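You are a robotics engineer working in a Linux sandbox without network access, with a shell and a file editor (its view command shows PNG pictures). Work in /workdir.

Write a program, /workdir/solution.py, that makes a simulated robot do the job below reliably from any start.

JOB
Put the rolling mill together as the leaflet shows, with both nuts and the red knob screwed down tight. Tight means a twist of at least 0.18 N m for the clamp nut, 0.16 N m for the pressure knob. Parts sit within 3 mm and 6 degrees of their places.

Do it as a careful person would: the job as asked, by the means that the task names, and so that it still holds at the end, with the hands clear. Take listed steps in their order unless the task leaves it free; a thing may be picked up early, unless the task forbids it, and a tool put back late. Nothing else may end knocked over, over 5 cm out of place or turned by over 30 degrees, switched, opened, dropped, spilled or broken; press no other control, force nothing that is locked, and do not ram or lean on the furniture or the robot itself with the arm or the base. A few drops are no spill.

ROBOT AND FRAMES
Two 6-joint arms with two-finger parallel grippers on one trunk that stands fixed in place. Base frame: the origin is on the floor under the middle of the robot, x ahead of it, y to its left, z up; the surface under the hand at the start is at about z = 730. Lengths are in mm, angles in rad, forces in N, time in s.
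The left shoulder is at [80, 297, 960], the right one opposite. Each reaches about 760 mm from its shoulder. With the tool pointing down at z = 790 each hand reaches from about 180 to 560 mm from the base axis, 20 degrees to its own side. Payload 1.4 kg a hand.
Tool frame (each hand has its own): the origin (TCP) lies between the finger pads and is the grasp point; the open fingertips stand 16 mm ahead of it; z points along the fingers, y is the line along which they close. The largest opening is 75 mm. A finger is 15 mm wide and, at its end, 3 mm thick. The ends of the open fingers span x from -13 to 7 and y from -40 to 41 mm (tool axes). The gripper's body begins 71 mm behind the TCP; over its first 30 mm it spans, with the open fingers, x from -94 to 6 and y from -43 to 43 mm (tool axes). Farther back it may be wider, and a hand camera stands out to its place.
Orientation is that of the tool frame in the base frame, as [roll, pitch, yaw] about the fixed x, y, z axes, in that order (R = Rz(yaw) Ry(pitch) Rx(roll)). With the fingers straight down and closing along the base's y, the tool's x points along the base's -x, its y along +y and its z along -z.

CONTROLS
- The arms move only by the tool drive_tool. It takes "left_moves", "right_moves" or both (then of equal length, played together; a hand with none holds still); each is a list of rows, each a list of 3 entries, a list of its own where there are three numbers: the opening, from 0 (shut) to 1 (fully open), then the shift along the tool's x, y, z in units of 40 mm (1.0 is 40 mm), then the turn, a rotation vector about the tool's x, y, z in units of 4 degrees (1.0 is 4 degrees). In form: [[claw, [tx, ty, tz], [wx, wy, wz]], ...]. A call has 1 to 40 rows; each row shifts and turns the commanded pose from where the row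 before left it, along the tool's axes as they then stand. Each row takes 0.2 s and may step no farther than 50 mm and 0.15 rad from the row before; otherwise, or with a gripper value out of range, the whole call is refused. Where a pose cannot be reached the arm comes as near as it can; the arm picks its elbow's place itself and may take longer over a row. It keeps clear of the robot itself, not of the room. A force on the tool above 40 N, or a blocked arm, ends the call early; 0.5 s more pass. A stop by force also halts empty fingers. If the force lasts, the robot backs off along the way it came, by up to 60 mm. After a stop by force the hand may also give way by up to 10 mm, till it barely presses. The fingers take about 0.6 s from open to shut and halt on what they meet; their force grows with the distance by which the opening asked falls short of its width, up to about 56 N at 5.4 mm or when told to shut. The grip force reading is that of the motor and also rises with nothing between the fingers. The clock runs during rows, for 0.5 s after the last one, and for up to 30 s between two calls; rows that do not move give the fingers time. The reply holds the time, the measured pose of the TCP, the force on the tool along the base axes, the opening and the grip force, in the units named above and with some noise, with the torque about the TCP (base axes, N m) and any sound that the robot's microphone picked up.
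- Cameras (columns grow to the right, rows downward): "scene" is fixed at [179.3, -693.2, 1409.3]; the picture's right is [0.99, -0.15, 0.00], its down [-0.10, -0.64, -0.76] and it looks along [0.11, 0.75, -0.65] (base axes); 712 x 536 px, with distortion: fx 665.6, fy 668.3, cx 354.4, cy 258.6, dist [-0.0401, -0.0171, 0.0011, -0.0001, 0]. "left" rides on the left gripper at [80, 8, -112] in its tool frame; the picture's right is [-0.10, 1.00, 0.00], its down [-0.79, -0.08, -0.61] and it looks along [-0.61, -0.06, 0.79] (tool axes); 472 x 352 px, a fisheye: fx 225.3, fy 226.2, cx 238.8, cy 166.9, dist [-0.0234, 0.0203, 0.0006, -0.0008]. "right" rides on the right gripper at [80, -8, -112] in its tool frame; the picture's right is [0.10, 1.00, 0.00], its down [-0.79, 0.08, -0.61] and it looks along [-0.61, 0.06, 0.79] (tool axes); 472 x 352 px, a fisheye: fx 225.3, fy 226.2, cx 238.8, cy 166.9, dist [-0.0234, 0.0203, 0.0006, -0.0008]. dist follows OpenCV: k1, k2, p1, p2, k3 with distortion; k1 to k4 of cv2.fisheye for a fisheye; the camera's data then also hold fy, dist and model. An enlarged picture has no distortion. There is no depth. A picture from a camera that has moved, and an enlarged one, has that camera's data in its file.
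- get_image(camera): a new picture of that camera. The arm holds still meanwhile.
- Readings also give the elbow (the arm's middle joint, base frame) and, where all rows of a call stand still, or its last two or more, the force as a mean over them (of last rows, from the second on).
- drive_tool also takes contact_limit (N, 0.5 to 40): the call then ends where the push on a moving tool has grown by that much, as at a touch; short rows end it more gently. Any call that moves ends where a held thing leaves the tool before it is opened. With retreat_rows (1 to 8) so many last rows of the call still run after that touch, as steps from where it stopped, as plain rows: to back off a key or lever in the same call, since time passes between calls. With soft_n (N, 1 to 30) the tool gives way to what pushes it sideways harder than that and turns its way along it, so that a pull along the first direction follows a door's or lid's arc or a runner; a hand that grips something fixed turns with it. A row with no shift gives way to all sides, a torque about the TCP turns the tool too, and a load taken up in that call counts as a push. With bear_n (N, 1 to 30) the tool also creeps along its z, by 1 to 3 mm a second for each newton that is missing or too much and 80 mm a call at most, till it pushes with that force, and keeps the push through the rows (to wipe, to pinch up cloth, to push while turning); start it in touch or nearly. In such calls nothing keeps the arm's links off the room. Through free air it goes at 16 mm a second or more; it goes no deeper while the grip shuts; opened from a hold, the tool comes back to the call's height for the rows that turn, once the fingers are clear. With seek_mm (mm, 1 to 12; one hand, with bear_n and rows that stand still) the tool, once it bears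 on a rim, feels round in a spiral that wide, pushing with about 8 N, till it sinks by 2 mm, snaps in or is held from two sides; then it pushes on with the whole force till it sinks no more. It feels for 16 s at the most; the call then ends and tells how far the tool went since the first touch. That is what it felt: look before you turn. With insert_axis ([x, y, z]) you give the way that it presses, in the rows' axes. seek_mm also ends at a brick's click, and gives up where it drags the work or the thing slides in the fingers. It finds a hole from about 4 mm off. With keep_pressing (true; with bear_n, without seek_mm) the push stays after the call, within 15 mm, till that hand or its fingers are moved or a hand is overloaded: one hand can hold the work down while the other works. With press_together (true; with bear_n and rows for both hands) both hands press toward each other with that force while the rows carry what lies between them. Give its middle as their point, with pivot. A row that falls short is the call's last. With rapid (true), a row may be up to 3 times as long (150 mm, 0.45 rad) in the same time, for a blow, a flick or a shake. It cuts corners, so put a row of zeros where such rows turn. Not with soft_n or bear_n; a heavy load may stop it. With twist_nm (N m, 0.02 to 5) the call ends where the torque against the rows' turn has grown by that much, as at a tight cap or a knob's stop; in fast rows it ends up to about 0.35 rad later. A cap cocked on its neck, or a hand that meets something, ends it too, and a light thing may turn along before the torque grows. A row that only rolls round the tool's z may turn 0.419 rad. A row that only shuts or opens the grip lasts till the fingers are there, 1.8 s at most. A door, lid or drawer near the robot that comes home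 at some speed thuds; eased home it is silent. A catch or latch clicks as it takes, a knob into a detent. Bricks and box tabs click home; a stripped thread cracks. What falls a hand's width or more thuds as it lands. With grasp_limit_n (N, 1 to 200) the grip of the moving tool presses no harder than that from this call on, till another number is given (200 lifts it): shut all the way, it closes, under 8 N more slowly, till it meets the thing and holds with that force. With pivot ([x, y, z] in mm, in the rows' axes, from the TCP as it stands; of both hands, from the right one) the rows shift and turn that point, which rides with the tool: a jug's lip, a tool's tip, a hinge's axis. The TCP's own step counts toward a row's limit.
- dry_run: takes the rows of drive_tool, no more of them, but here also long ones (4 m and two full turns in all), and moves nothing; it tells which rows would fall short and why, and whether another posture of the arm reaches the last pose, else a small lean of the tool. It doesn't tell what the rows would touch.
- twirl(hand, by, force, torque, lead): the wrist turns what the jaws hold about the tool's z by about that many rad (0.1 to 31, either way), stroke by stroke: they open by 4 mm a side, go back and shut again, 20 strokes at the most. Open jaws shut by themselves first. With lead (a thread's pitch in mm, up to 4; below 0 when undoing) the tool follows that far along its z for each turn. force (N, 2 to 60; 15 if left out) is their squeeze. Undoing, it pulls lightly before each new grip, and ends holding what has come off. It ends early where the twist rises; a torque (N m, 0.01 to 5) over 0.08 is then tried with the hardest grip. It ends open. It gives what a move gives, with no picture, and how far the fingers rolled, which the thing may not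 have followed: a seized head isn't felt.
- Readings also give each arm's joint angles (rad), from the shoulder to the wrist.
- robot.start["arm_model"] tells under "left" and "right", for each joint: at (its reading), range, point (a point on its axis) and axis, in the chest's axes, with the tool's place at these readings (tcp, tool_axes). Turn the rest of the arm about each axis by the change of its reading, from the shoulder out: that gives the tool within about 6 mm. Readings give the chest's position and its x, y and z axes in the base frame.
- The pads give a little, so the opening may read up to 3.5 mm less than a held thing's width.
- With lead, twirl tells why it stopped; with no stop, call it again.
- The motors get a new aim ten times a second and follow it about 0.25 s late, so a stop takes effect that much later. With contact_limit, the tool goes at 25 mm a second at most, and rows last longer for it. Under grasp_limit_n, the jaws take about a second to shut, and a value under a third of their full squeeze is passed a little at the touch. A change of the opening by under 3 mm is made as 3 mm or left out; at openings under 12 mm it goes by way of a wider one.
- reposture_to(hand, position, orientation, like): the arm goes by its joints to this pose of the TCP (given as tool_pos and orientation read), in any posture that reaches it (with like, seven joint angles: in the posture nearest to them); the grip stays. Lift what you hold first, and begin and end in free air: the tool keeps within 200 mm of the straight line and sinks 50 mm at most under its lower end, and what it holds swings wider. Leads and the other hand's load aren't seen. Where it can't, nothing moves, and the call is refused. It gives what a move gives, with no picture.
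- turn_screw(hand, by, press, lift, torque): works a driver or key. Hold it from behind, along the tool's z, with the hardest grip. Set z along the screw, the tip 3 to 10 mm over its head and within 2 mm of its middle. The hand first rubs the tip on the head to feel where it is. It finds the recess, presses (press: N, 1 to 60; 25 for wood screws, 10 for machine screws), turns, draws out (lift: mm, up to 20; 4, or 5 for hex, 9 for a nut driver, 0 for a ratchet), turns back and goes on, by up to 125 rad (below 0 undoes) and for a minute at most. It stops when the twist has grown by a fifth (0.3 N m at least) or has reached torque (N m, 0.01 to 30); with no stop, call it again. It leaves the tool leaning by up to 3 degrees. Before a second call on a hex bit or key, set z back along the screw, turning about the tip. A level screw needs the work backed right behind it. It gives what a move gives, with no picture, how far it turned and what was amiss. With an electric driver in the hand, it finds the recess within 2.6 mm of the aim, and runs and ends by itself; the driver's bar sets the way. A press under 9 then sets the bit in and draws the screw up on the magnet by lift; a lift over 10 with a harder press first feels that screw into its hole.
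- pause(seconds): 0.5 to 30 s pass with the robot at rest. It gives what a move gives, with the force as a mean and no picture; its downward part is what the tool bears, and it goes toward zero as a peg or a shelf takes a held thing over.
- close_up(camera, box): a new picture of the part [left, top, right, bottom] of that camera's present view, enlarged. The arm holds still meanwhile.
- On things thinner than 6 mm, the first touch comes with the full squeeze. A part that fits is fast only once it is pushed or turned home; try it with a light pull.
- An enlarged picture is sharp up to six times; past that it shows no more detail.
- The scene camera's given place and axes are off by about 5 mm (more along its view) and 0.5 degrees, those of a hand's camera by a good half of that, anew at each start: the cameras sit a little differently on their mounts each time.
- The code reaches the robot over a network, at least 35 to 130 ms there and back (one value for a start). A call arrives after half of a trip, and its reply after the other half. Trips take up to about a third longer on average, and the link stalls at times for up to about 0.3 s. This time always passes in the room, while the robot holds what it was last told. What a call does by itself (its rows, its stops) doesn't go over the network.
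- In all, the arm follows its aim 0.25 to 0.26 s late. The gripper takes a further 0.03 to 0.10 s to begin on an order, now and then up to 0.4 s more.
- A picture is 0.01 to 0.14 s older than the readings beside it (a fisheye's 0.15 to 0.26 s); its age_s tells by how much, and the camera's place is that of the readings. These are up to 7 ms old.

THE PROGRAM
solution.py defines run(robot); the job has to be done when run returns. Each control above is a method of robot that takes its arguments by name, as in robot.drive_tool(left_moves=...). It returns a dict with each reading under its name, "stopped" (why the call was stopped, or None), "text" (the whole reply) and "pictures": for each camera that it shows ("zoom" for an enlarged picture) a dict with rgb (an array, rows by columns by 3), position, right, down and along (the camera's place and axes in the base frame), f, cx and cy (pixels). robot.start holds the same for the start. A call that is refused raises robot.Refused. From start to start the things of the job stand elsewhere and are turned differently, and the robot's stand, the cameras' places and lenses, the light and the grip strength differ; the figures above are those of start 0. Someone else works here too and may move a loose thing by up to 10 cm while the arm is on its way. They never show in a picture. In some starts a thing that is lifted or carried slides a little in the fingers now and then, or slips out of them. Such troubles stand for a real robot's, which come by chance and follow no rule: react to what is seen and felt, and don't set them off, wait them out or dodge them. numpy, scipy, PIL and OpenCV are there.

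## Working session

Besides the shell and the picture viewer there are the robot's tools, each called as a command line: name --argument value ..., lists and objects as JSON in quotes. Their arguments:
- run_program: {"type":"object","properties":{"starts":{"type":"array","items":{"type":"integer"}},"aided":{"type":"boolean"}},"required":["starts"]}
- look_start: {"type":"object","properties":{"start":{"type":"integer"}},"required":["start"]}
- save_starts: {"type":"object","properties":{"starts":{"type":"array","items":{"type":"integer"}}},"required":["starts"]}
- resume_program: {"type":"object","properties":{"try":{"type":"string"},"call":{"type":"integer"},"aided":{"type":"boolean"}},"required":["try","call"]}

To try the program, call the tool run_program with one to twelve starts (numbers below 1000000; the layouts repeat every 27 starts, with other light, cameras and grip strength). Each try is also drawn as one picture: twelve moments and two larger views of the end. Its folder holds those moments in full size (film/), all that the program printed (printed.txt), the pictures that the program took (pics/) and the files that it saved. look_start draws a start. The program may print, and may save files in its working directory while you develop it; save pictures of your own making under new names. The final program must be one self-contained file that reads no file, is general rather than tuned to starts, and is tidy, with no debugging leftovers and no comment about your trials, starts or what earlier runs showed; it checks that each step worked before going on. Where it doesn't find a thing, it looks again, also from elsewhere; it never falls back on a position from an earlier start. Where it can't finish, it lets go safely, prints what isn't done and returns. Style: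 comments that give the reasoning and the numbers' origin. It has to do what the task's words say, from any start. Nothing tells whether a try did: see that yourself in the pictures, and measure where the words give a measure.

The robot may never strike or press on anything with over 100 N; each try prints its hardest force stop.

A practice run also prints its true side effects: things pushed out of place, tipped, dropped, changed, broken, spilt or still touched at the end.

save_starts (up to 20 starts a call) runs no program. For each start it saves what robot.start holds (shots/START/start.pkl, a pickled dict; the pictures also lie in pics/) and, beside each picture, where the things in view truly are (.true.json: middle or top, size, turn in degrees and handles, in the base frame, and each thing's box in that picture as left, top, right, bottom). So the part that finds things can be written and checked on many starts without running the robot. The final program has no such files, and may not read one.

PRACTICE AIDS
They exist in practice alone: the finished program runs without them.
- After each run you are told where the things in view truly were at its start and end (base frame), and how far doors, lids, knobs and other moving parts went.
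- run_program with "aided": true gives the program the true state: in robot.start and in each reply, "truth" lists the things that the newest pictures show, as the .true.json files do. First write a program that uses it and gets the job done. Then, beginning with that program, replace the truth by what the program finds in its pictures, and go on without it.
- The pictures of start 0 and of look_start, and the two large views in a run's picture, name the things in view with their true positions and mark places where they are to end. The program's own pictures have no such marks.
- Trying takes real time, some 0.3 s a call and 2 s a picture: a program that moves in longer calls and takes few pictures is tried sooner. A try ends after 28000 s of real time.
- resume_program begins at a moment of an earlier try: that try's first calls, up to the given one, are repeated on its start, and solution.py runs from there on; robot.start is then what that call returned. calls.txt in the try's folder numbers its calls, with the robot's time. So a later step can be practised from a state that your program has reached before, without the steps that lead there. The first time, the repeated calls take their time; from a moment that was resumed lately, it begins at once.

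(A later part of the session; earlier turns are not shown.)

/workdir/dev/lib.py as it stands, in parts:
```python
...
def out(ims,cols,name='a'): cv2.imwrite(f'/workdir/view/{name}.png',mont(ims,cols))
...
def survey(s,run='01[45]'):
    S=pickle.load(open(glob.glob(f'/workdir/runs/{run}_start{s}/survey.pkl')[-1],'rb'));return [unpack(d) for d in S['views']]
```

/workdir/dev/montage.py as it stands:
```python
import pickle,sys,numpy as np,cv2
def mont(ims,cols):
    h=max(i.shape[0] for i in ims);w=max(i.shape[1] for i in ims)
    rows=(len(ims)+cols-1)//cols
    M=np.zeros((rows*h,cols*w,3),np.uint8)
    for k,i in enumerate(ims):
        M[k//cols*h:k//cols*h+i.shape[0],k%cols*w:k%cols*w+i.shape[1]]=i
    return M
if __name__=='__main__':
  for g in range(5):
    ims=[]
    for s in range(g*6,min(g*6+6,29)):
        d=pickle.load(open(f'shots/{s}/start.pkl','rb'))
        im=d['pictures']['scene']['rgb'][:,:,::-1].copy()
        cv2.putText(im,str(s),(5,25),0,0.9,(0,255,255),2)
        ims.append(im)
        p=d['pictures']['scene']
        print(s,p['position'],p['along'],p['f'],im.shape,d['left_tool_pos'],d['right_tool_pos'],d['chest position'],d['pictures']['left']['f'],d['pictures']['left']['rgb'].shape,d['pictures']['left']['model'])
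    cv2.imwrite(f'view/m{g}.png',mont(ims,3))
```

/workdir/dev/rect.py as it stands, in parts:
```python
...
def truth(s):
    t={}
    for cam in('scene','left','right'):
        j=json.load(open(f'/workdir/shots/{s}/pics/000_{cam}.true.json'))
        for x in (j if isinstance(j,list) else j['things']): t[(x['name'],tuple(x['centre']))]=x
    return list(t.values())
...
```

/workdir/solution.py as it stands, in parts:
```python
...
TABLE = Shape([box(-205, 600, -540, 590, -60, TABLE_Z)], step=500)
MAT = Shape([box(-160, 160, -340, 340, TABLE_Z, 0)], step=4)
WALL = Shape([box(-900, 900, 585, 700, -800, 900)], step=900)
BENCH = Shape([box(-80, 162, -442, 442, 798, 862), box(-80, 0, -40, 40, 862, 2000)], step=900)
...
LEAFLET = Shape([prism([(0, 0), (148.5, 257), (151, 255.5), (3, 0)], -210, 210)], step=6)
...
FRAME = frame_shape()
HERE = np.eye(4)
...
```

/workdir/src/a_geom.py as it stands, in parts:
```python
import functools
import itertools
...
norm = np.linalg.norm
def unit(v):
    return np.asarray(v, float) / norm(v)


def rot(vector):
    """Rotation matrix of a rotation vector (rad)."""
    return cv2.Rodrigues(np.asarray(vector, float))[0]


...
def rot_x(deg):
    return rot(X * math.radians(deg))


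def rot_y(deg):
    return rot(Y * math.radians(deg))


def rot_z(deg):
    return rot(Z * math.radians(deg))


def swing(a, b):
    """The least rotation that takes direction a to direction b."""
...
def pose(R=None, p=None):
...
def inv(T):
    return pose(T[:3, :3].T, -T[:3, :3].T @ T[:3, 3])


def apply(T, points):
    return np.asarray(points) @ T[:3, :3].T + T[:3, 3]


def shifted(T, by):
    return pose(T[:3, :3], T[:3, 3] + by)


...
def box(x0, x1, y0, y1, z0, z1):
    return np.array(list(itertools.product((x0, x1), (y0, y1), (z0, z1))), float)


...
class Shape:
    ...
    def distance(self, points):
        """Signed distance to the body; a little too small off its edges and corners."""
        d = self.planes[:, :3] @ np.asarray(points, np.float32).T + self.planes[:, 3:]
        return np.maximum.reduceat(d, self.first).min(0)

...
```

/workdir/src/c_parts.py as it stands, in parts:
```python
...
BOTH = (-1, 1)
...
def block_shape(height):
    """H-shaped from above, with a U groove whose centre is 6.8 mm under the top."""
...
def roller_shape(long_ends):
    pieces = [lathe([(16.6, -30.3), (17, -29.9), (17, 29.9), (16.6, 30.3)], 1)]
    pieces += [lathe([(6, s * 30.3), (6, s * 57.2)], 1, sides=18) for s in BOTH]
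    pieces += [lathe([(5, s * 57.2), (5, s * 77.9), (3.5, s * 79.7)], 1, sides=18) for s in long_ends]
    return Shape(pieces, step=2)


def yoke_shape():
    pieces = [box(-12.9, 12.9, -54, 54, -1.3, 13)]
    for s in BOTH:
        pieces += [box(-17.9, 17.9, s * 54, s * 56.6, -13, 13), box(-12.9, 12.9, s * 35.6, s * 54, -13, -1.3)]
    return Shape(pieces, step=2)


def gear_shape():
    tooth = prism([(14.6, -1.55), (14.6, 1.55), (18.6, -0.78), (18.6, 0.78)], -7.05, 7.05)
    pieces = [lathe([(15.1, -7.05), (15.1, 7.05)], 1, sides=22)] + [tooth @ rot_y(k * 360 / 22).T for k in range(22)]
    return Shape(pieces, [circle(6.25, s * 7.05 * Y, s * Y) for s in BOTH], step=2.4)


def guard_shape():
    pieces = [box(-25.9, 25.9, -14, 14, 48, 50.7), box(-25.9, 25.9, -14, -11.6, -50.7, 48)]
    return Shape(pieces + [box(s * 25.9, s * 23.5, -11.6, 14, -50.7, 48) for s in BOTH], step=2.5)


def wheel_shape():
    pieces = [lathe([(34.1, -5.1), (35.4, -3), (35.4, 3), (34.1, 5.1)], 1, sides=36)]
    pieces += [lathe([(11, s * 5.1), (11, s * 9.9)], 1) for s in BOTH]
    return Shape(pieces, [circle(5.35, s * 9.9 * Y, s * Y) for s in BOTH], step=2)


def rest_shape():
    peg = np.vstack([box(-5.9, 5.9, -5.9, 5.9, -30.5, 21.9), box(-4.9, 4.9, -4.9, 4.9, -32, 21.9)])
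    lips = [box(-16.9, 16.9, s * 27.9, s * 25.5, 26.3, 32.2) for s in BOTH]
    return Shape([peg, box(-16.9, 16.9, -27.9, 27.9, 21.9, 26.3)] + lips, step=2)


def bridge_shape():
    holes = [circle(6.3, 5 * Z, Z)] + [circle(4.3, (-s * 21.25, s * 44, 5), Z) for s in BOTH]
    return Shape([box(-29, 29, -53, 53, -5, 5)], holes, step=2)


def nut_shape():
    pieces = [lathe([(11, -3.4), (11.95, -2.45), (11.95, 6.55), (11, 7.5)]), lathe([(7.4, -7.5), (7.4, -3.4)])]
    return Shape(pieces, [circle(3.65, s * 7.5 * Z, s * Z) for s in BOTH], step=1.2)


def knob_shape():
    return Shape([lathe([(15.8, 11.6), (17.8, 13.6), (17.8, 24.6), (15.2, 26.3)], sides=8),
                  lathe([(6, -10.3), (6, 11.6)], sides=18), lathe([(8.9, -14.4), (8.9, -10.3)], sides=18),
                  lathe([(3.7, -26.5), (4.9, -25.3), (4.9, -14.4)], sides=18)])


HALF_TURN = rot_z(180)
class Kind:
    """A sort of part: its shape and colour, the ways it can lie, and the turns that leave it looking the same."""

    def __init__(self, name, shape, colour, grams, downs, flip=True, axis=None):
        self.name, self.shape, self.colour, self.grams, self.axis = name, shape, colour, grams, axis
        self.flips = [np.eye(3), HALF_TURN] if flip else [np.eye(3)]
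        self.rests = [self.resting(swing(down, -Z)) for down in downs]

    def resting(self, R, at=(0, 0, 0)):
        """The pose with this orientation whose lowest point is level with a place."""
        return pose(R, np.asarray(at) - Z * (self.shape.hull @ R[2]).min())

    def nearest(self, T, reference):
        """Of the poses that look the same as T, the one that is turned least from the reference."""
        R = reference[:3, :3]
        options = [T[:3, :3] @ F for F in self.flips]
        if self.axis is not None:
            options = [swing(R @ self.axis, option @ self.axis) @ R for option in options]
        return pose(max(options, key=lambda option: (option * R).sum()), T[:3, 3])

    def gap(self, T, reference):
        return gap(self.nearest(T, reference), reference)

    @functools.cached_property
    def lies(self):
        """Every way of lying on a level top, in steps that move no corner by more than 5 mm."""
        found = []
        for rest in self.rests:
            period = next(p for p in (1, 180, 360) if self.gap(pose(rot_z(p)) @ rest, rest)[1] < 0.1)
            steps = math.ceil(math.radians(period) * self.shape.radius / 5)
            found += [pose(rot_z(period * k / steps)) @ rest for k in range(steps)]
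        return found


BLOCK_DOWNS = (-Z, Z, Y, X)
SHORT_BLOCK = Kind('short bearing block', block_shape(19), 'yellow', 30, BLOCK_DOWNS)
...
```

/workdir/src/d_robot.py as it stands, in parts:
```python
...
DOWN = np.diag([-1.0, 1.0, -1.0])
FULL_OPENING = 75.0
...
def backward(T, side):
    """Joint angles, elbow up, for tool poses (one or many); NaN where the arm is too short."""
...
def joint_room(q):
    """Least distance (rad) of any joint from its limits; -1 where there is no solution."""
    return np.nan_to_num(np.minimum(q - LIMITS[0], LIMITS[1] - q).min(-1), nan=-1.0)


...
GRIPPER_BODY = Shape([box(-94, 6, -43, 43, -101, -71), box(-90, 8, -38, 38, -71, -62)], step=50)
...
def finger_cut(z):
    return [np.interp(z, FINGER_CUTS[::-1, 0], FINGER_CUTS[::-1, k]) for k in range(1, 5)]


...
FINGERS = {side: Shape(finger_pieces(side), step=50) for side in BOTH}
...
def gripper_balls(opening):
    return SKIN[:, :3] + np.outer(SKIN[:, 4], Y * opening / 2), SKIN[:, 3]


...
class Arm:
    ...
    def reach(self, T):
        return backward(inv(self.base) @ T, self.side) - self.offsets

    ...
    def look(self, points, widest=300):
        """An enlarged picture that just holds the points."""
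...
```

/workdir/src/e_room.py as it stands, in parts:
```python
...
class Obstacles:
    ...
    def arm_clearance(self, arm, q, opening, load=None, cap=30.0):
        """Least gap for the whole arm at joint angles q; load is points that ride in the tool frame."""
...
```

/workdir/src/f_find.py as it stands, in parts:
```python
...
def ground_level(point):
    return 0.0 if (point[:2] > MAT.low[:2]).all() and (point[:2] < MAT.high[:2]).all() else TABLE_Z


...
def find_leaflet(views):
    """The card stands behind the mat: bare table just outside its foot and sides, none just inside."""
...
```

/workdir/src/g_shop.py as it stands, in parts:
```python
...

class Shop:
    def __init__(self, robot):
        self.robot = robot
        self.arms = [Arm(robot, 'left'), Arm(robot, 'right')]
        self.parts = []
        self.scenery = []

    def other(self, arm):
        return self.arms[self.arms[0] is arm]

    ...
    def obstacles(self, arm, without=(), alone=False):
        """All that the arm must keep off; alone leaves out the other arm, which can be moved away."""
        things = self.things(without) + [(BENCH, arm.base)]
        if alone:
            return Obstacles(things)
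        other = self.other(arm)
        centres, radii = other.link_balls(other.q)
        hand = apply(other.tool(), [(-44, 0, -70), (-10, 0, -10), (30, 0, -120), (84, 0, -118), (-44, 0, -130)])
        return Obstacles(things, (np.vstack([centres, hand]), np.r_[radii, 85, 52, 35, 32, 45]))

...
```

```bash
cd /workdir
python - <<'E'
s=open('src/c_parts.py').read()
s=s.replace('''    """A sort of part: its shape and colour, the ways it can lie, and the turns that leave it looking the same."""

    def __init__(self, name, shape, colour, grams, downs, flip=True, axis=None):
        self.name, self.shape, self.colour, self.grams, self.axis = name, shape, colour, grams, axis
        self.flips = [np.eye(3), HALF_TURN] if flip else [np.eye(3)]
''','''    """A sort of part.  downs are the ways it can lie, spans (direction, width) the ways it can be gripped;
    a flip about z, or any turn about an axis, may leave it looking the same."""

    def __init__(self, name, shape, colour, grams, downs, spans, flip=True, axis=None):
        self.name, self.shape, self.colour, self.grams, self.spans, self.axis = name, shape, colour, grams, spans, axis
        self.flips = [np.eye(3), HALF_TURN] if flip else [np.eye(3)]
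        spins = [np.eye(3)] if axis is None else [rot(axis * a) for a in np.radians(range(0, 360, 15))]
        self.twins = np.array([pose(flip @ spin) for flip in self.flips for spin in spins])
''')
s=s[:s.index('BLOCK_DOWNS =')]+'''def block_kind(name, height, grams):
    return Kind(name, block_shape(height), 'yellow', grams, (-Z, Z, Y, X), [(Y, 24.1), (X, 35.8), (Z, height)])


SHORT_BLOCK, TALL_BLOCK = block_kind('short bearing block', 19, 30), block_kind('tall bearing block', 34, 50)
PLAIN_ROLLER = Kind('plain roller', roller_shape(BOTH), 'grey', 150, [-Z], [(X, 34)], axis=Y)
DIMPLED_ROLLER = Kind('dimpled roller', roller_shape([-1]), 'dark', 150, [-Z], [(X, 34)], flip=False, axis=Y)
YOKE = Kind('pressure yoke', yoke_shape(), 'grey', 100, (-Z, Z, X), [(X, 25.8), (Z, 26)])
GEAR = Kind('steel gear', gear_shape(), 'grey', 40, (-Z, Y), [(X, 37.2), (Y, 14.1)], axis=Y)
GUARD = Kind('gear guard', guard_shape(), 'yellow', 30, (-Z, -Y, Y, X, Z), [(X, 51.8), (Y, 28)], flip=False)
WHEEL = Kind('hand wheel', wheel_shape(), 'dark', 50, (Y, -Z), [(X, 70.8), (Y, 10.2)], axis=Y)
REST = Kind('feed rest', rest_shape(), 'grey', 40, (-Z, Z, (1, 0, -0.22), (0, 1, -0.43)), [(Y, 55.8), (X, 33.8)])
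BRIDGE = Kind('bridge plate', bridge_shape(), 'green', 100, [-Z], [(X, 58)])
NUT = Kind('clamp nut', nut_shape(), 'grey', 20, (-Z, Z, X, (1, 0, 1), (1, 0, -1)), [(X, 23.9)], flip=False, axis=Z)
KNOB = Kind('pressure knob', knob_shape(), 'red', 40, ((0.883, 0.366, -0.293), Z), [(X, 35.6)], flip=False, axis=Z)


class Seat:
    """A part's place, and the way out of it as offsets (mm); the part goes in by that way backward.
    slide is how far it may be left to sink in its guides where the hand cannot follow it down."""

    def __init__(self, kind, place, way, slide=0, twist=None):
        self.kind, self.T, self.way, self.slide, self.twist = kind, pose(p=place), np.array(way, float), slide, twist
        self.part = None


def leaflet_steps():
    """The seats in the leaflet's order.  Heights add up from the frame's sills (40) and the parts' sizes;
    each way passes 4 mm clear of where the part enters its guides, and ends clear of the studs (148)."""
    def up(*heights):
        return [h * Z for h in heights]

    return [
        *(Seat(SHORT_BLOCK, (0, s * 44, 49.5), up(86, 122), slide=24) for s in BOTH),
        Seat(PLAIN_ROLLER, (0, 0, 52), up(26, 92, 122), slide=12),
        *(Seat(TALL_BLOCK, (0, s * 44, 76), up(67, 102), slide=12) for s in BOTH),
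        Seat(DIMPLED_ROLLER, (0, 0, 86), up(26, 58, 88), slide=6),
        Seat(YOKE, (0, 0, 106), up(33, 68)),
        *(Seat(GEAR, (0, -64.5, z), [-26 * Y, -48 * Y]) for z in (52, 86)),
        Seat(GUARD, (0, -72, 62.7), [(0, 0, 12), (0, -30, 12), (0, -45, 25)]),
        Seat(WHEEL, (0, 67.5, 52), [26 * Y, 48 * Y]),
        Seat(REST, (-49, 0, 44), [(0, 0, 20), (-20, 0, 45)]),
        Seat(BRIDGE, (0, 0, 127), up(30, 55)),
        *(Seat(NUT, (-s * 21.25, s * 44, 153), up(7, 32), twist=0.18) for s in BOTH),
        Seat(KNOB, (0, 0, 156), up(7, 45), twist=0.16)]


KIT = [seat.kind for seat in leaflet_steps()]
'''
open('src/c_parts.py','w').write(s)
E
cat > src/f_plan.py <<'E'


# ----------------------------------------------------------------------------------------------
# Choosing how to take a part: one grip has to work both where the part lies and where it goes.
# Where none does, the part is set down on the way, turned over or within the other arm's reach.
# ----------------------------------------------------------------------------------------------

@functools.cache
def grips_of(kind):
    """Tool poses in the part's frame that hold it well, with the width between the pads and a cost."""
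    shape, found = kind.shape, []
    step = 3 if shape.radius < 40 else 5
    for direction, width in kind.spans:
        axes = swing(Y, direction)
        plane = square_grid(shape.radius + 10, 1.5) @ axes[:, ::2].T
        borne = [(shape.distance(plane + s * (width / 2 - 0.15) * direction) < 0)
                 & (shape.distance(plane + s * (width / 2 + 0.5) * direction) > 0) for s in BOTH]
        touch = plane[borne[0] & borne[1]]
        touch = touch[np.random.default_rng(0).permutation(len(touch))[:400]]
        places = square_grid(shape.radius + 15, step)
        for R in (axes @ rot_y(angle) @ flip for angle in range(0, 360, 15) for flip in (np.eye(3), HALF_TURN)):
            points, skin = (touch @ R)[:, ::2], shape.skin @ R
            near = places[cdist(places, points).min(1) < 15]
            x, z = np.moveaxis(points - near[:, None], -1, 0)
            on_pad = (z < 14) & (z > -10) & (x < 5.5) & (x > finger_cut(z)[0] + 1)
            count = on_pad.sum(1, keepdims=True) + 1e-9
            middle = on_pad @ points / count
            spread = np.sqrt(np.maximum(on_pad @ points ** 2 / count - middle ** 2, 0).sum(1)) + 1e-9
            depth = 16 - (middle - near)[:, 1]
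            # Nothing wider than the grip may lie under the fingers, and nothing may reach the palm.
            x, z = np.moveaxis(skin[abs(skin[:, 1]) > width / 2 + 0.8][:, ::2] - near[:, None], -1, 0)
            clear = ~((z < 18) & (x < 8.5) & (x > finger_cut(z)[0] - 2)).any(1) & (skin[:, 2].min() - near[:, 1] > -55)
            # A broad patch near the part's middle keeps it from swivelling, and one well inside the tips from popping out.
            cost = 4 / spread + norm(middle, axis=1) * math.sqrt(kind.grams) / 250 + 0.25 * np.maximum(8 - depth, 0)
            cost += abs(near[:, 0] - middle[:, 0] - 3) / 20
            cost[~clear | (spread < 1.7) | (count[:, 0] < 4) | (depth < 4.5)] = np.inf
            for _ in range(8):
                k = cost.argmin()
                if cost[k] < 4:
                    found.append((pose(R, R[:, ::2] @ near[k]), width, cost[k]))
                    cost[norm(near - near[k], axis=1) < 1.2 * step] = np.inf
    return [np.array(column) for column in zip(*found)]


def square_grid(reach, step):
    line = np.arange(-(reach // step), reach // step + 1) * step
    return np.stack(np.meshgrid(line, line), -1).reshape(-1, 2)


def stations_on(corners, step):
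    """Points along a broken line, the corners among them."""
    return np.vstack([corners[0]] + [np.linspace(a, b, 1 + math.ceil(norm(b - a) / step))[1:]
                                     for a, b in zip(corners, corners[1:])])


# The corners of fingers, body and camera: whichever way the hand is held, one of them is the lowest.
GRIPPER_CORNERS = np.vstack([FINGERS[-1].hull, FINGERS[1].hull, GRIPPER_BODY.hull, box(62, 106, -29, 29, -140, -96)])
LIFT = np.array([45 * Z])


class Stop:
    """A pose at which a part is taken or left, with the cost of every grip there for both arms.

    Costs start as what the joints alone say; check() adds what things in the way say."""

    def __init__(self, kind, T, arms, obstacles, grips, way=LIFT, slide=0, seated=False, toll=0.0):
        self.kind, self.T, self.arms, self.obstacles, self.way, self.toll = kind, T, arms, obstacles, way, toll
        self.slides, self.seated, self.grips, self.moves = range(0, slide + 1, 6), seated, grips, {}
        tools = T @ kind.twins[:, None] @ grips[0]
        sunk = (tools[..., 2, :3] @ GRIPPER_CORNERS.T).min(-1) + tools[..., 2, 3] - abs(tools[..., 2, 1]) * grips[1] / 2
        hopeful = (sunk > min(ground_level(T[:3, 3]), apply(T, kind.shape.hull)[:, 2].min()) - 1) & (tools[..., 2, 2] < 0.1)
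        tools, self.cost = tools[hopeful], np.full((2,) + hopeful.shape, np.inf, np.float32)
        lifted = tools.copy()
        lifted[:, :3, 3] += way[-1]
        for k, arm in enumerate(arms):
            room = np.minimum(joint_room(arm.reach(tools)), joint_room(arm.reach(lifted)))
            self.cost[k][hopeful] = np.where(room > 0.07, 0.12 / np.maximum(room, 0.07) + 1.2 * (1 + tools[:, 2, 2]), np.inf)

    def clearance(self, k, tool, offsets, opening):
        arm, room = self.arms[k], 10.0
        for by in offsets:
            q = arm.reach(shifted(tool, by))
            room = self.obstacles[k].arm_clearance(arm, q, opening, cap=room) if joint_room(q) > 0.05 else -1
            if room < 2:
                break
        return room

    def check(self, k, twin, grip):
        tool, width = self.T @ self.kind.twins[twin] @ self.grips[0][grip], self.grips[1][grip]
        best = (np.inf, None)
        for slide in self.slides:
            end = slide * Z
            corners = [end] + [corner for corner in self.way if not slide or corner[2] > slide]
            carried = self.clearance(k, tool, stations_on(corners, 10), width)
            if carried < 2:
                continue
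            # Coming to a part takes more room than letting go of it.
            for spare in (16, 7) if self.seated else (22, 14, 9):
                opening = min(width + spare, FULL_OPENING)
                for back in (-50 * tool[:3, 2], unit(self.way[0]) * 50):
                    offsets = stations_on([end, end + back], 10)
                    room = self.clearance(k, tool, offsets, opening)
                    if room >= 2 and self.passes_part(tool, offsets - end, opening):
                        extra = 5 / carried + 5 / room - 1 + slide / 8 + (3 if self.seated else 12) / spare
                        best = min(best, (extra, Move(self.arms[k], shifted(tool, end), width, opening, back, slide)),
                                   key=lambda option: option[0])
                        break
            if best[0] < 1.5 + slide / 8:
                break
        self.cost[k, twin, grip] += best[0]
        self.moves[k, twin, grip] = best[1]

    def passes_part(self, tool, offsets, opening):
        centres, radii = gripper_balls(opening)
        centres = apply(inv(self.T), apply(tool, centres) + offsets[1:, None])
        return (self.kind.shape.distance(centres.reshape(-1, 3)).reshape(centres.shape[:2]) - radii).min() > 0.5


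# The tool's pose on the part, the opening for coming and going, the way back from there, and how far the part sinks.
Move = collections.namedtuple('Move', 'arm tool width opening back slide')


def best_route(stops, grip_costs, most_legs, held_by=None):
    """Cheapest chain of carries from the first stop to the last: its cost and (from, to, stop) for each leg.

    Only the chain that looks cheapest is checked against obstacles; that repeats until it stays the cheapest."""
    table = np.array([stop.cost.min(1) for stop in stops])              # stop, arm, grip
    tolls = np.array([stop.toll for stop in stops])
    for _ in range(20000):
        ahead = np.r_[np.full(len(stops) - 1, np.inf), 0]
        tables = []
        for _ in range(most_legs):
            leaving = table + ahead[:, None, None].astype(np.float32)
            tables.append((leaving.argmin(0), table + leaving.min(0) + grip_costs))
            ahead = np.r_[tables[-1][1].min((1, 2))[:-1] + tolls[:-1], 0]
        if not np.isfinite(ahead[0]):
            return np.inf, []
        here, legs, unchecked = 0, [], []
        for targets, totals in tables[::-1]:
            if here < len(stops) - 1:
                k, grip = np.unravel_index(totals[here].argmin(), totals[here].shape)
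                ends = [(i, (k, stops[i].cost[k, :, grip].argmin(), grip)) for i in (here, targets[k, grip])]
                unchecked += [(i, key) for i, key in ends if key not in stops[i].moves]
                here = ends[1][0]
                legs.append((*(stops[i].moves.get(key) for i, key in ends), stops[here]))
        if not unchecked:
            return ahead[0], legs
        # The stops at both ends are the cramped ones; sifting them first saves most of the work.
        i, (k, _, grip) = min(unchecked, key=lambda u: 0 < u[0] < len(stops) - 1)
        while (key := (k, stops[i].cost[k, :, grip].argmin(), grip)) not in stops[i].moves and np.isfinite(stops[i].cost[key]):
            stops[i].check(*key)
        table[i, k, grip] = stops[i].cost[k, :, grip].min()
    return np.inf, []
E
sed -i 's/^import functools$/import collections\nimport functools/' src/a_geom.py
cd dev && cat > t.py <<'E'
from lib import *
for k in dict.fromkeys(KIT):
    t=time.time();G,w,c=grips_of(k);print(k.name,len(G),{float(x):(int((w==x).sum()),round(float(c[w==x].min()),2)) for x in set(w)},'%.1f'%(time.time()-t))
E
OMP_NUM_THREADS=1 python t.py
```

```text
short bearing block 1152 {24.1: (384, 0.4), 19.0: (384, 0.45), 35.8: (384, 0.47)} 0.2
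plain roller 360 {34.0: (360, 0.72)} 0.1
tall bearing block 1152 {24.1: (384, 0.47), 34.0: (384, 0.47), 35.8: (384, 0.46)} 0.4
dimpled roller 372 {34.0: (372, 0.59)} 0.0
pressure yoke 603 {25.8: (219, 0.7), 26.0: (384, 2.17)} 0.4
steel gear 768 {37.2: (384, 1.03), 14.1: (384, 0.56)} 0.2
gear guard 768 {51.8: (384, 0.51), 28.0: (384, 1.07)} 0.3
hand wheel 768 {10.2: (384, 1.13), 70.8: (384, 1.63)} 0.5
feed rest 768 {33.8: (384, 1.13), 55.8: (384, 1.17)} 0.1
bridge plate 384 {58.0: (384, 0.57)} 0.1
clamp nut 384 {23.9: (384, 1.6)} 0.0
pressure knob 384 {35.6: (384, 1.64)} 0.0
```

```bash
cd /workdir && python - <<'E'
s=open('src/g_shop.py').read()
s=s.replace('''class Shop:
''','''class Part:
    """A part as it was last seen.  grip is its pose in the tool frame while it is held."""

    def __init__(self, kind, T):
        self.kind, self.T, self.grip, self.seat = kind, T, None, None


class Shop:
''',1)
s=s.replace('''        things = self.things(without) + [(BENCH, arm.base)]
''','''        # Fingertips may come closer to the ground than to other things: its height is sure, and a touch is harmless.
        things = [(shape, shifted(T, -2 * Z) if shape in (TABLE, MAT) else T) for shape, T in self.things(without)]
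        things.append((BENCH, arm.base))
''')
s+='''
    # -- planning

    def free_spots(self, part):
        """Places on the mat, well apart, with the most room round them."""
        spots = np.array([(x, y, 0.0) for x in range(-130, 131, 10) for y in range(-320, 301, 10)])
        others = [apply(T, shape.skin)[:, :2] for shape, T in self.things([part]) if shape not in (TABLE, MAT, WALL)]
        room = cKDTree(np.vstack(others + [MAT.point[MAT.point[:, 2] > 1, :2]])).query(spots[:, :2])[0]
        room = np.minimum(room - part.kind.shape.radius, 1.5 * np.minimum(spots - MAT.low, MAT.high - spots)[:, :2].min(1) - 30)
        merit, found = np.where(room > 8, np.minimum(room, 50) - norm(spots, axis=1) / 20, -np.inf), []
        while len(found) < 7 and np.isfinite(merit.max()):
            found.append(spots[merit.argmax()])
            merit[norm(spots - found[-1], axis=1) < 80] = -np.inf
        return found

    def plan(self, part, seat):
        """The first leg of the best way to get a part to its seat: how to take it, how to leave it, and where."""
        kind, grips = part.kind, grips_of(part.kind)
        obstacles = [self.obstacles(arm, [part], alone=True) for arm in self.arms]
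        first = Stop(kind, part.T, self.arms, obstacles, grips)
        last = Stop(kind, seat.T, self.arms, obstacles, grips, seat.way, seat.slide, seated=True)
        cost, legs = best_route([first, last], grips[2], 1)
        if cost > 14:
            layovers = [Stop(kind, shifted(pose(rot_z(yaw)) @ rest, spot), self.arms, obstacles, grips, toll=5)
                        for spot in self.free_spots(part) for rest in kind.rests[:kind.steady]
                        for yaw in range(0, kind.period(rest), 30)]
            cost, legs = best_route([first, *layovers, last], grips[2], 4)
        return cost, legs
'''
open('src/g_shop.py','w').write(s)
s=open('src/c_parts.py').read()
s=s.replace('''    @functools.cached_property
    def lies''','''    def period(self, rest):
        """Degrees of turn about the upright after which a lying part looks the same."""
        return next(p for p in (1, 180, 360) if self.gap(pose(rot_z(p)) @ rest, rest)[1] < 0.1 or p == 360)

    @functools.cached_property
    def lies''')
s=s.replace("period = next(p for p in (1, 180, 360) if self.gap(pose(rot_z(p)) @ rest, rest)[1] < 0.1)\n","period = self.period(rest)\n")
s=s.replace("spans, flip=True, axis=None):\n","spans, flip=True, axis=None, steady=9):\n        self.steady = steady\n")
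s=s.replace("(Y, 10.2)], axis=Y)","(Y, 10.2)], axis=Y, steady=1)").replace("[(X, 23.9)], flip=False, axis=Z)","[(X, 23.9)], flip=False, axis=Z, steady=3)")
open('src/c_parts.py','w').write(s)
E
cd dev && cat > plan.py <<'E'
from lib import *
K={k.name:k for k in KIT}
class Fake: pass
def fake(s):
    r=Fake();r.start=pickle.load(open(f'/workdir/shots/{s}/start.pkl','rb'));shop=Shop(r)
    S=pickle.load(open(glob.glob(f'/workdir/runs/01[45]_start{s}/survey.pkl')[-1],'rb'))
    for a,b,c in zip(shop.arms,S['bases'],S['cal']): a.base=b;a.offsets,a.mount=c
    V=survey(s);shop.scenery=[(TABLE,HERE),(MAT,HERE),(WALL,HERE),(FRAME,HERE),(LEAFLET,find_leaflet(V))]
    for n,T in pickle.load(open(f'found{s}.pkl','rb')):
        k=K[n];low=apply(T,k.shape.hull)[:,2].min();g=ground_level(T[:3,3])
        shop.parts.append(Part(k,shifted(T,Z*(g-low)) if low<g+4 else T))
    return shop
def tell(m): return '%s tilt%.0f x%s w%.0f+%.0f s%d'%(m.arm.name[0],np.degrees(np.arccos(-m.tool[2,2])),np.round(m.tool[:3,0],1),m.width,m.opening-m.width,m.slide)
if __name__=='__main__':
 for s in map(int,sys.argv[1:]):
    shop=fake(s);print('start',s,inv(shop.arms[0].base)[:2,3].round())
    for seat in leaflet_steps():
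        c=[p for p in shop.parts if p.kind is seat.kind and p.seat is None]
        if not c: continue
        t=time.time();cost,legs=shop.plan(c[0],seat)
        print(f' {seat.kind.name[:12]:12s} {cost:.1f} {time.time()-t:.0f}s',' | '.join(tell(a)+' > '+tell(b) for a,b,_ in legs) if len(sys.argv)<3 or len(legs)>1 else '',c[0].T[:3,3].round() if len(legs)!=1 else '')
        c[0].T=shifted(seat.T,-Z*(14 if seat.twist else 0));c[0].seat=seat
E
OMP_NUM_THREADS=1 timeout 500 python plan.py 9
```

```text
start 9 [397.  83.]
 short bearin 7.9 0s l tilt39 x[ 0.3  0.7 -0.6] w24+22 s0 > l tilt45 x[-0.7  0.  -0.7] w24+16 s6 
 short bearin 5.5 0s l tilt4 x[-0.4 -0.9 -0.1] w24+22 s0 > l tilt0 x[-1.  0. -0.] w24+16 s12 
 plain roller 5.7 9s l tilt15 x[-0.7 -0.6 -0.3] w34+22 s0 > l tilt33 x[ 0.1  1.  -0.2] w34+16 s12 
 tall bearing inf 2s  [182. 194.   3.]
 tall bearing 4.0 2s l tilt2 x[-0.8 -0.6 -0. ] w24+22 s0 > l tilt0 x[-1.  0. -0.] w24+16 s6 
 dimpled roll 11.6 8s l tilt16 x[0.  1.  0.3] w34+22 s0 > l tilt15 x[-0.5 -0.8  0.3] w34+22 s0 | r tilt15 x[-0.5 -0.8 -0.3] w34+22 s0 > r tilt21 x[ 0.1 -1.  -0.2] w34+16 s0 [-125.  -45.   18.]
 pressure yok 3.4 1s l tilt30 x[-0.1  0.9 -0.5] w26+22 s0 > l tilt30 x[-0.   0.9 -0.5] w26+16 s0 
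 steel gear   inf 50s  [-156. -179.   19.]
 steel gear   inf 10s  [ 75. -73.  19.]
 gear guard   10.3 3s l tilt46 x[-0.2  0.6 -0.7] w52+22 s0 > l tilt45 x[-0.   0.7  0.7] w52+22 s0 | l tilt0 x[-0. -1. -0.] w52+22 s0 > l tilt0 x[-0.  1. -0.] w52+16 s0 [151. -97.  15.]
 hand wheel   7.1 1s l tilt32 x[0.  0.8 0.5] w71+4 s0 > l tilt60 x[ 0.   0.5 -0.9] w71+4 s0 
 feed rest    3.1 3s r tilt45 x[ 0.1 -0.7 -0.7] w56+19 s0 > r tilt45 x[-0.7  0.  -0.7] w56+16 s0 
 bridge plate 15.8 0s r tilt33 x[-0.   0.8  0.5] w58+17 s0 > r tilt30 x[-0.4 -0.8  0.5] w58+17 s0 | l tilt30 x[-0.4 -0.8  0.5] w58+17 s0 > l tilt30 x[ 0.  -0.9  0.5] w58+16 s0 [ -34. -247.    8.]
 clamp nut    5.8 0s r tilt27 x[-0.7 -0.5 -0.4] w24+22 s0 > r tilt30 x[-0.6 -0.6 -0.5] w24+16 s0 
 clamp nut    5.3 1s l tilt30 x[0.2 0.8 0.5] w24+22 s0 > l tilt30 x[0.6 0.6 0.5] w24+16 s0 
 pressure kno 3.8 0s r tilt1 x[-0.7  0.7 -0. ] w36+22 s0 > r tilt75 x[-0.1 -0.3 -1. ] w36+16 s0 
```

```bash
cd /workdir/dev && cat > t.py <<'E'
from plan import *
from rect import truth
import collections
F=collections.defaultdict(list)
for s in range(27):
    F[tuple((np.array([x for x in truth(s) if x['name']=='bridge plate'][0]['centre'])+[35,247,-13])[:2].round().astype(int).tolist())].append(s)
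yaws=np.arange(0,360,5)
for f,ss in sorted(F.items()):
    row=[]
    for p in((-21,44,155),(21,-44,155),(0,0,180)):
        o=''
        for side in(1,-1):
            T=np.array([pose(rot_z(a)@DOWN,np.array([*f,739])+p) for a in yaws]);r=joint_room(backward(T,side))
            o+='%s%3d/%5.2f '%('lr'[side<0],5*(r>0.02).sum(),r.max())
        row.append(o)
    print(f,*row,ss,sep='| ')
shop=fake(9);seats=leaflet_steps()
for seat in seats[:7]:
    p=[p for p in shop.parts if p.kind is seat.kind and p.seat is None][0];p.T=seat.T;p.seat=seat
seat=seats[7];part=[p for p in shop.parts if p.kind is GEAR][0];ob=[shop.obstacles(a,[part],True) for a in shop.arms]
for tilt in(0,15,30,45,60):
  for flip in(90,-90):
    T=pose(rot_x(tilt)@rot_z(flip)@DOWN,seat.T[:3,3]);c,r=gripper_balls(37)
    print(tilt,T[:3,0].round(1),[round(float(joint_room(a.reach(T))),2) for a in shop.arms],[(round(float((sh.distance(apply(inv(U)@T,c))-r).min()),1)) for sh,U in shop.things([part])[:4]+[(p.kind.shape,p.T) for p in shop.parts if p.seat]])
E
OMP_NUM_THREADS=1 python t.py
```

```text
(351, 34)| l245/ 0.51 r165/ 0.27 | l245/ 0.33 r245/ 0.38 | l245/ 0.35 r195/ 0.25 | [22, 26]
(351, 84)| l250/ 0.54 r 40/ 0.09 | l245/ 0.42 r170/ 0.28 | l245/ 0.40 r 60/ 0.12 | [1, 4]
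(351, 134)| l250/ 0.56 r  0/-0.88 | l245/ 0.47 r 55/ 0.14 | l245/ 0.43 r  0/-0.16 | [6, 25]
(401, 34)| l245/ 0.44 r 70/ 0.15 | l120/ 0.23 r165/ 0.27 | l240/ 0.28 r 75/ 0.15 | [2]
(401, 84)| l245/ 0.49 r  0/-0.20 | l245/ 0.33 r 60/ 0.15 | l245/ 0.33 r  0/-0.05 | [0, 9, 17, 20, 21]
(401, 134)| l245/ 0.51 r  0/-1.00 | l245/ 0.39 r  0/-0.18 | l245/ 0.38 r  0/-1.00 | [13, 19]
(451, -66)| l 80/ 0.18 r170/ 0.28 | l  0/-1.00 r245/ 0.30 | l  0/-0.64 r140/ 0.22 | [11]
(451, 34)| l245/ 0.36 r  0/-0.07 | l 10/ 0.04 r 50/ 0.12 | l 90/ 0.15 r  0/-0.05 | [18, 23, 24]
(451, 84)| l245/ 0.41 r  0/-1.00 | l 90/ 0.19 r  0/-0.23 | l175/ 0.24 r  0/-1.00 | [8]
(451, 134)| l245/ 0.45 r  0/-1.00 | l170/ 0.28 r  0/-1.00 | l245/ 0.29 r  0/-1.00 | [7, 12]
(451, 184)| l245/ 0.47 r  0/-1.00 | l245/ 0.34 r  0/-1.00 | l245/ 0.33 r  0/-1.00 | [3, 10]
(501, -16)| l 50/ 0.13 r  0/-0.18 | l  0/-1.00 r  0/-0.00 | l  0/-1.00 r  0/-0.18 | [5, 14]
(501, 84)| l240/ 0.30 r  0/-1.00 | l  0/-0.12 r  0/-1.00 | l 40/ 0.08 r  0/-1.00 | [16]
(501, 184)| l245/ 0.37 r  0/-1.00 | l 85/ 0.18 r  0/-1.00 | l140/ 0.21 r  0/-1.00 | [15]
0 [-0. -1.  0.] [-0.09, 0.31] [45.0, 36.0, 553.5, -10.0, -7.0, 3.8, 7.8, 1.5, 15.5, 0.6, 36.5]
0 [-0.  1.  0.] [0.56, -0.18] [45.0, 36.0, 543.5, 3.6, -0.1, 14.7, 13.0, 1.9, 55.0, 1.9, 88.4]
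15 [-0.  -1.  -0.3] [-0.19, 0.69] [44.3, 35.3, 573.3, -7.4, -1.1, 4.0, 12.7, 1.3, 33.7, 0.6, 50.8]
15 [-0.   1.   0.3] [0.2, -0.12] [44.8, 35.8, 576.9, 1.5, 9.9, 14.6, 12.9, 3.5, 72.7, 0.5, 86.4]
30 [-0.  -0.9 -0.5] [-0.31, 1.0] [44.7, 35.7, 596.3, -7.4, 2.4, 11.9, 12.5, 1.1, 51.6, 0.4, 65.5]
30 [-0.   0.9  0.5] [-1.0, -0.09] [45.6, 36.6, 613.8, -1.4, 17.0, 15.6, 12.8, 3.3, 81.2, 0.4, 83.5]
45 [-0.  -0.7 -0.7] [-1.0, 0.9] [46.0, 37.0, 623.0, -2.5, 2.1, 13.7, 12.6, 0.9, 69.9, 0.3, 81.0]
45 [-0.   0.7  0.7] [-1.0, -0.12] [34.5, 21.2, 634.5, -3.4, 20.3, 16.6, 12.5, 4.5, 81.5, 0.4, 81.5]
60 [-0.  -0.5 -0.9] [-1.0, 0.67] [25.3, 12.0, 634.1, -3.8, 5.8, 13.6, 12.5, 0.9, 81.1, 0.4, 81.1]
60 [-0.   0.5  0.9] [-1.0, -0.23] [7.8, -1.2, 633.2, -4.7, 25.4, 20.6, 12.3, 2.9, 80.1, 0.4, 80.1]
```

```bash
cd /workdir/dev && cat > t.py <<'E'
from plan import *
shop=fake(9);seats=leaflet_steps()
def census(stop,n=400):
    idx=np.dstack(np.unravel_index(np.argsort(stop.cost,axis=None),stop.cost.shape))[0];idx=[tuple(i) for i in idx if np.isfinite(stop.cost[tuple(i)])]
    sub=idx[::max(1,len(idx)//n)]
    for i in sub: stop.check(*i)
    ok=[i for i in sub if np.isfinite(stop.cost[i])];print(len(idx),len(sub),len(ok))
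    for i in sorted(ok,key=lambda i:stop.cost[i])[:4]: print('  ',tell(stop.moves[i]),stop.cost[i],stop.grips[2][i[2]])
    return sub
part=[p for p in shop.parts if p.kind is TALL_BLOCK][0];ob=[shop.obstacles(a,[part],True) for a in shop.arms];print(part.T)
census(Stop(part.kind,part.T,shop.arms,ob,grips_of(part.kind)))
for seat in seats[:7]:
    p=[p for p in shop.parts if p.kind is seat.kind and p.seat is None][0];p.T=seat.T;p.seat=seat
seat=seats[7];part=[p for p in shop.parts if p.kind is GEAR][0];ob=[shop.obstacles(a,[part],True) for a in shop.arms]
census(Stop(GEAR,part.T,shop.arms,ob,grips_of(GEAR)))
st=Stop(GEAR,seat.T,shop.arms,ob,grips_of(GEAR),seat.way,0,True);sub=census(st)
for k,tw,g in sub[:200:20]:
    T=st.T@GEAR.twins[tw]@st.grips[0][g];c,r=gripper_balls(st.grips[1][g]);print(k,T[:3,2].round(1),T[:3,0].round(1),T[:3,3].round(),[round(float((sh.distance(apply(inv(U)@T,c))-r).min()),1) for sh,U in [(FRAME,HERE)]+[(s.kind.shape,s.T) for s in seats[:7]]])
E
OMP_NUM_THREADS=1 python t.py
```

```text
[[ -0.66  -0.     0.75 182.46]
 [ -0.75  -0.01  -0.66 193.86]
 [  0.01  -1.     0.01   3.41]
 [  0.     0.     0.     1.  ]]
12 12 8
   l tilt44 x[-0.5 -0.5 -0.7] w34+22 s0 1.613525 0.8585940939181536
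   l tilt44 x[-0.5 -0.5 -0.7] w34+22 s0 1.613525 0.8585940939181534
   l tilt44 x[-0.5 -0.5 -0.7] w34+14 s0 2.2404978 0.6301676585595118
   l tilt44 x[-0.5 -0.5 -0.7] w34+14 s0 2.2404978 0.630167658559512
4084 409 308
   r tilt5 x[-0.4 -0.9 -0.1] w14+22 s0 0.70591795 0.6482826457055332
   r tilt5 x[-0.4 -0.9 -0.1] w14+22 s0 0.70591795 0.651507762494692
   r tilt5 x[-0.4 -0.9 -0.1] w14+22 s0 0.70591795 0.6381718408193416
   r tilt5 x[-0.4 -0.9 -0.1] w14+22 s0 0.70591795 0.6482826457055332
6280 419 0
0 [ 0.3 -0.3 -0.9] [ 0.1  1.  -0.2] [  1. -56.  50.] [-12.1, -0.5, 56.0, 12.9, -1.3, 22.0, 5.9, -11.1]
0 [ 0.3  0.  -1. ] [-1.   0.  -0.3] [ -4. -64.  54.] [-10.6, -2.2, 54.5, -4.2, -7.7, 51.4, -4.6, -6.8]
1 [ 0.3 -0.  -1. ] [-1.  -0.  -0.3] [ -6. -64.  50.] [-10.1, -2.6, 54.5, -4.3, -7.7, 51.4, -2.9, -7.0]
1 [-0.   0.3 -1. ] [ 0.  -1.  -0.3] [  0. -71.  53.] [-7.5, 1.0, 55.5, 12.8, 1.2, 37.5, 7.5, 0.2]
0 [ 0.5 -0.  -0.9] [-0.9 -0.  -0.5] [  0. -64.  52.] [-9.8, -2.6, 54.5, -4.5, -7.7, 51.4, -3.3, -6.9]
1 [ 0.5 -0.  -0.9] [-0.9 -0.  -0.5] [ -1. -64.  48.] [-9.1, -2.3, 53.2, -3.4, -7.7, 51.4, -3.9, -5.6]
1 [ 0.5 -0.  -0.9] [ 0. -1.  0.] [  2. -64.  49.] [-13.6, 0.1, 24.1, 6.8, -2.8, 7.0, -11.1, -6.4]
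0 [-0.  0. -1.] [-1. -0.  0.] [ -3. -64.  55.] [-7.0, -2.0, 56.0, -4.2, -7.7, 51.4, -2.8, -6.8]
1 [-0.  0. -1.] [-0. -1. -0.] [ -0. -70.  43.] [-10.0, 1.0, 34.0, 8.1, 2.0, 8.4, -0.1, -10.3]
1 [ 0.  0. -1.] [-1. -0.  0.] [ -6. -64.  58.] [-6.9, -2.0, 59.0, -3.7, -6.6, 51.4, -3.4, -4.5]
```

```bash
cd /workdir && python - <<'E'
s=open('src/f_plan.py').read()
s=s.replace('''    shape, found = kind.shape, []
    step = 3 if shape.radius < 40 else 5
''','''    shape, found, done = kind.shape, [], []
    step = 3 if shape.radius < 56 else 4
''')
s=s.replace('''            points, skin = (touch @ R)''','''            if any(abs(kind.twins[:, :3, :3] @ R - other).max((1, 2)).min() < 0.01 for other in done):
                continue
            done.append(R)
            points, skin = (touch @ R)''')
s=s.replace('''            for _ in range(8):
                k = cost.argmin()
                if cost[k] < 4:
                    found.append((pose(R, R[:, ::2] @ near[k]), width, cost[k]))
                    cost[norm(near - near[k], axis=1) < 1.2 * step] = np.inf
''','''            # Keep the best and then those farthest from the ones kept: cramped places need the odd ones.
            good = np.flatnonzero(cost < min(4, cost.min() + 1.6))
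            apart = np.full(len(good), 99.0)
            for _ in range(min(20, len(good))):
                k = good[(apart / (0.6 + cost[good] - cost.min())).argmax()]
                found.append((pose(R, R[:, ::2] @ near[k]), width, cost[k]))
                apart = np.minimum(apart, norm(near[good] - near[k], axis=1))
''')
open('src/f_plan.py','w').write(s)
E
cd dev; OMP_NUM_THREADS=1 timeout 500 python plan.py 9
```

```text
start 9 [397.  83.]
 short bearin 5.4 1s r tilt36 x[-0.3 -0.7 -0.6] w24+22 s0 > r tilt30 x[-0.9  0.  -0.5] w24+16 s6 
 short bearin 4.3 1s l tilt4 x[-0.4 -0.9 -0.1] w24+22 s0 > l tilt0 x[-1.  0. -0.] w24+16 s6 
 plain roller 5.1 6s l tilt15 x[-0.7 -0.6 -0.3] w34+22 s0 > l tilt33 x[ 0.1  1.  -0.2] w34+16 s12 
 tall bearing 21.1 32s l tilt30 x[-0.7  0.6 -0.5] w36+22 s0 > l tilt30 x[-0.7 -0.4 -0.5] w36+22 s0 | l tilt45 x[-0.6 -0.4  0.7] w36+22 s0 > l tilt45 x[-0.4  0.6 -0.7] w36+22 s0 | l tilt15 x[-0.8 -0.5 -0.3] w24+22 s0 > l tilt15 x[-1.   0.  -0.3] w24+16 s0 [182. 194.   3.]
 tall bearing 3.3 3s l tilt2 x[-0.8 -0.6 -0. ] w24+22 s0 > l tilt0 x[-1.  0. -0.] w24+16 s0 
 dimpled roll 10.4 9s l tilt2 x[0. 1. 0.] w34+22 s0 > l tilt0 x[-0.5 -0.9 -0. ] w34+22 s0 | r tilt15 x[-0.5 -0.8 -0.3] w34+22 s0 > r tilt21 x[ 0.1 -1.  -0.2] w34+16 s0 [-125.  -45.   18.]
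 pressure yok 3.3 1s l tilt30 x[-0.1  0.9 -0.5] w26+22 s0 > l tilt30 x[-0.   0.9 -0.5] w26+16 s0 
 steel gear   inf 5s  [-156. -179.   19.]
 steel gear   12.5 12s l tilt11 x[ 0.   1.  -0.2] w14+14 s0 > l tilt15 x[-1.   0.  -0.3] w14+22 s0 | l tilt0 x[-0. -1. -0.] w37+22 s0 > l tilt0 x[ 0.  1. -0.] w37+16 s0 [ 75. -73.  19.]
 gear guard   10.6 14s l tilt46 x[-0.2  0.6 -0.7] w52+22 s0 > l tilt45 x[-0.   0.7  0.7] w52+22 s0 | l tilt0 x[-0. -1. -0.] w52+22 s0 > l tilt0 x[-0.  1. -0.] w52+16 s0 [151. -97.  15.]
 hand wheel   4.9 1s l tilt29 x[ 0.4 -0.8  0.5] w71+4 s0 > l tilt60 x[ 0.   0.5 -0.9] w71+4 s0 
 feed rest    3.0 3s r tilt45 x[ 0.1 -0.7 -0.7] w56+19 s0 > r tilt45 x[-0.7  0.  -0.7] w56+16 s0 
 bridge plate 15.9 1s r tilt33 x[-0.   0.8  0.5] w58+17 s0 > r tilt30 x[-0.4 -0.8  0.5] w58+17 s0 | l tilt30 x[-0.4 -0.8  0.5] w58+17 s0 > l tilt30 x[ 0.  -0.9  0.5] w58+16 s0 [ -34. -247.    8.]
 clamp nut    5.4 1s l tilt27 x[0.8 0.3 0.4] w24+22 s0 > l tilt30 x[-0.2 -0.8  0.5] w24+16 s0 
 clamp nut    4.5 1s l tilt0 x[0.3 1.  0. ] w24+22 s0 > l tilt0 x[-0.3 -1.  -0. ] w24+16 s0 
 pressure kno 3.8 1s r tilt1 x[-0.7  0.7 -0. ] w36+22 s0 > r tilt75 x[-0.1 -0.3 -1. ] w36+16 s0 
```

```bash
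cd /workdir/dev && python - <<'E'
s=open('t.py').read()
a=s.index("part=[p for p in shop.parts if p.kind is TALL");b=s.index("for seat in seats[:7]")
s=s[:a]+s[b:s.index("for k,tw,g in sub")].replace("census(st)","census(st,10000)")
s+='''
for k,tw,g in sub:
    T=st.T@GEAR.twins[tw]@st.grips[0][g];c,r=gripper_balls(st.grips[1][g])
    if T[1,0]>.9 and T[2,2]<-.9 and abs(T[0,2])<.01 and T[2,3]>53: print(k,T[:3,2].round(1),T[:3,3].round(),[round(float((sh.distance(apply(inv(U)@T,c))-r).min()),1) for sh,U in [(FRAME,HERE)]+[(s.kind.shape,s.T) for s in seats[:7]]])
'''
open('t.py','w').write(s)
E
OMP_NUM_THREADS=1 python t.py
```

```text
617 617 216
   r tilt5 x[-0.4 -0.9 -0.1] w14+22 s0 0.6901983 0.8656904125018787
   r tilt5 x[-0.4 -0.9 -0.1] w14+22 s0 0.6917034 0.7605692359170295
   r tilt5 x[-0.4 -0.9 -0.1] w14+22 s0 0.6920777 0.7622760261781828
   r tilt5 x[-0.4 -0.9 -0.1] w14+22 s0 0.6935209 1.3631485399174648
1728 1728 0
0 [ 0.  -0.3 -1. ] [ -0. -58.  53.] [-9.8, 0.7, 64.6, 12.8, 1.5, 30.6, 9.9, -8.4]
0 [ 0.  -0.3 -1. ] [ -0. -57.  56.] [-8.4, 0.5, 64.1, 12.6, 1.4, 33.5, 11.0, -5.5]
0 [ 0.  -0.3 -1. ] [ -0. -61.  54.] [-10.6, 0.9, 65.4, 12.8, 1.4, 31.4, 12.5, -7.6]
0 [ 0.  -0.3 -1. ] [ -0. -60.  57.] [-8.7, 0.7, 67.0, 12.6, 1.4, 34.3, 13.8, -4.7]
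0 [ 0.  -0.3 -1. ] [ -0. -63.  58.] [-10.1, 1.2, 69.0, 12.6, 1.4, 35.0, 14.2, -4.0]
0 [ 0.  -0.3 -1. ] [ -0. -62.  61.] [-8.7, 1.0, 69.1, 12.5, 1.2, 37.9, 14.0, -1.1]
0 [ 0.  -0.3 -1. ] [ -0. -66.  59.] [-10.6, 2.7, 69.8, 12.6, 1.6, 35.8, 14.3, -3.2]
0 [-0.  0. -1.] [  0. -56.  55.] [-4.6, 0.5, 79.4, 12.7, 1.4, 58.0, 14.3, -4.0]
0 [-0.  0. -1.] [  0. -58.  55.] [-2.1, 0.5, 82.4, 12.7, 1.4, 58.0, 14.3, -4.0]
0 [-0.  0. -1.] [  0. -58.  58.] [-0.9, 0.4, 82.4, 12.7, 1.2, 61.0, 14.6, -1.0]
0 [-0.  0. -1.] [  0. -62.  55.] [0.6, 0.5, 85.4, 12.7, 1.4, 58.0, 14.3, -3.1]
0 [-0.  0. -1.] [  0. -62.  58.] [2.1, 0.5, 85.4, 12.7, 1.2, 61.0, 14.6, -1.0]
0 [-0.  0. -1.] [  0. -68.  58.] [7.1, 4.9, 91.4, 12.7, 4.9, 61.0, 14.6, 2.9]
```

```bash
cd /workdir/dev && cat >> t.py <<'E'
    if T[1,0]>.9 and T[2,2]<-.99 and abs(T[0,2])<.01 and abs(T[2,3]-58)<1 and T[1,3]<-66:
        print([st.clearance(k,T,[o],37.2) for o in stations_on([0*Z,*seat.way],10)],st.clearance(k,T,[0*Z],53))
        U0=shifted(T,-48*Y);print([(round(float((sh.distance(apply(inv(U)@U0,c))-r).min()),1),U[:3,3].round()) for sh,U in shop.things([part])])
E
OMP_NUM_THREADS=1 python t.py | tail -2
```

```text
[2.9000015258789062, 10.0, 8.083473205566406, 3.132719039916992, 1.85540771484375, -0.3901042938232422, -1.3819618225097656] 2.9000015258789062
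[(51.0, array([0., 0., 0.])), (39.0, array([0., 0., 0.])), (594.5, array([0., 0., 0.])), (9.0, array([0., 0., 0.])), (235.5, array([259., -30.,  -9.])), (52.0, array([ -34., -247.,    8.])), (80.8, array([151., -97.,  15.])), (35.0, array([  0.,   0., 106.])), (31.8, array([ 0.,  0., 86.])), (-1.4, array([   3., -144.,   32.])), (30.3, array([ 0.,  0., 52.])), (395.1, array([150., 382.,   1.])), (51.4, array([  0., -44.,  76.])), (61.0, array([ 0., 44., 76.])), (157.7, array([ 117., -380.,    4.])), (53.0, array([  0., -44.,  50.])), (95.0, array([ 0., 44., 50.])), (52.3, array([  77., -154.,    8.])), (150.7, array([114., 105.,   8.])), (38.5, array([ 75., -73.,  19.]))]
```

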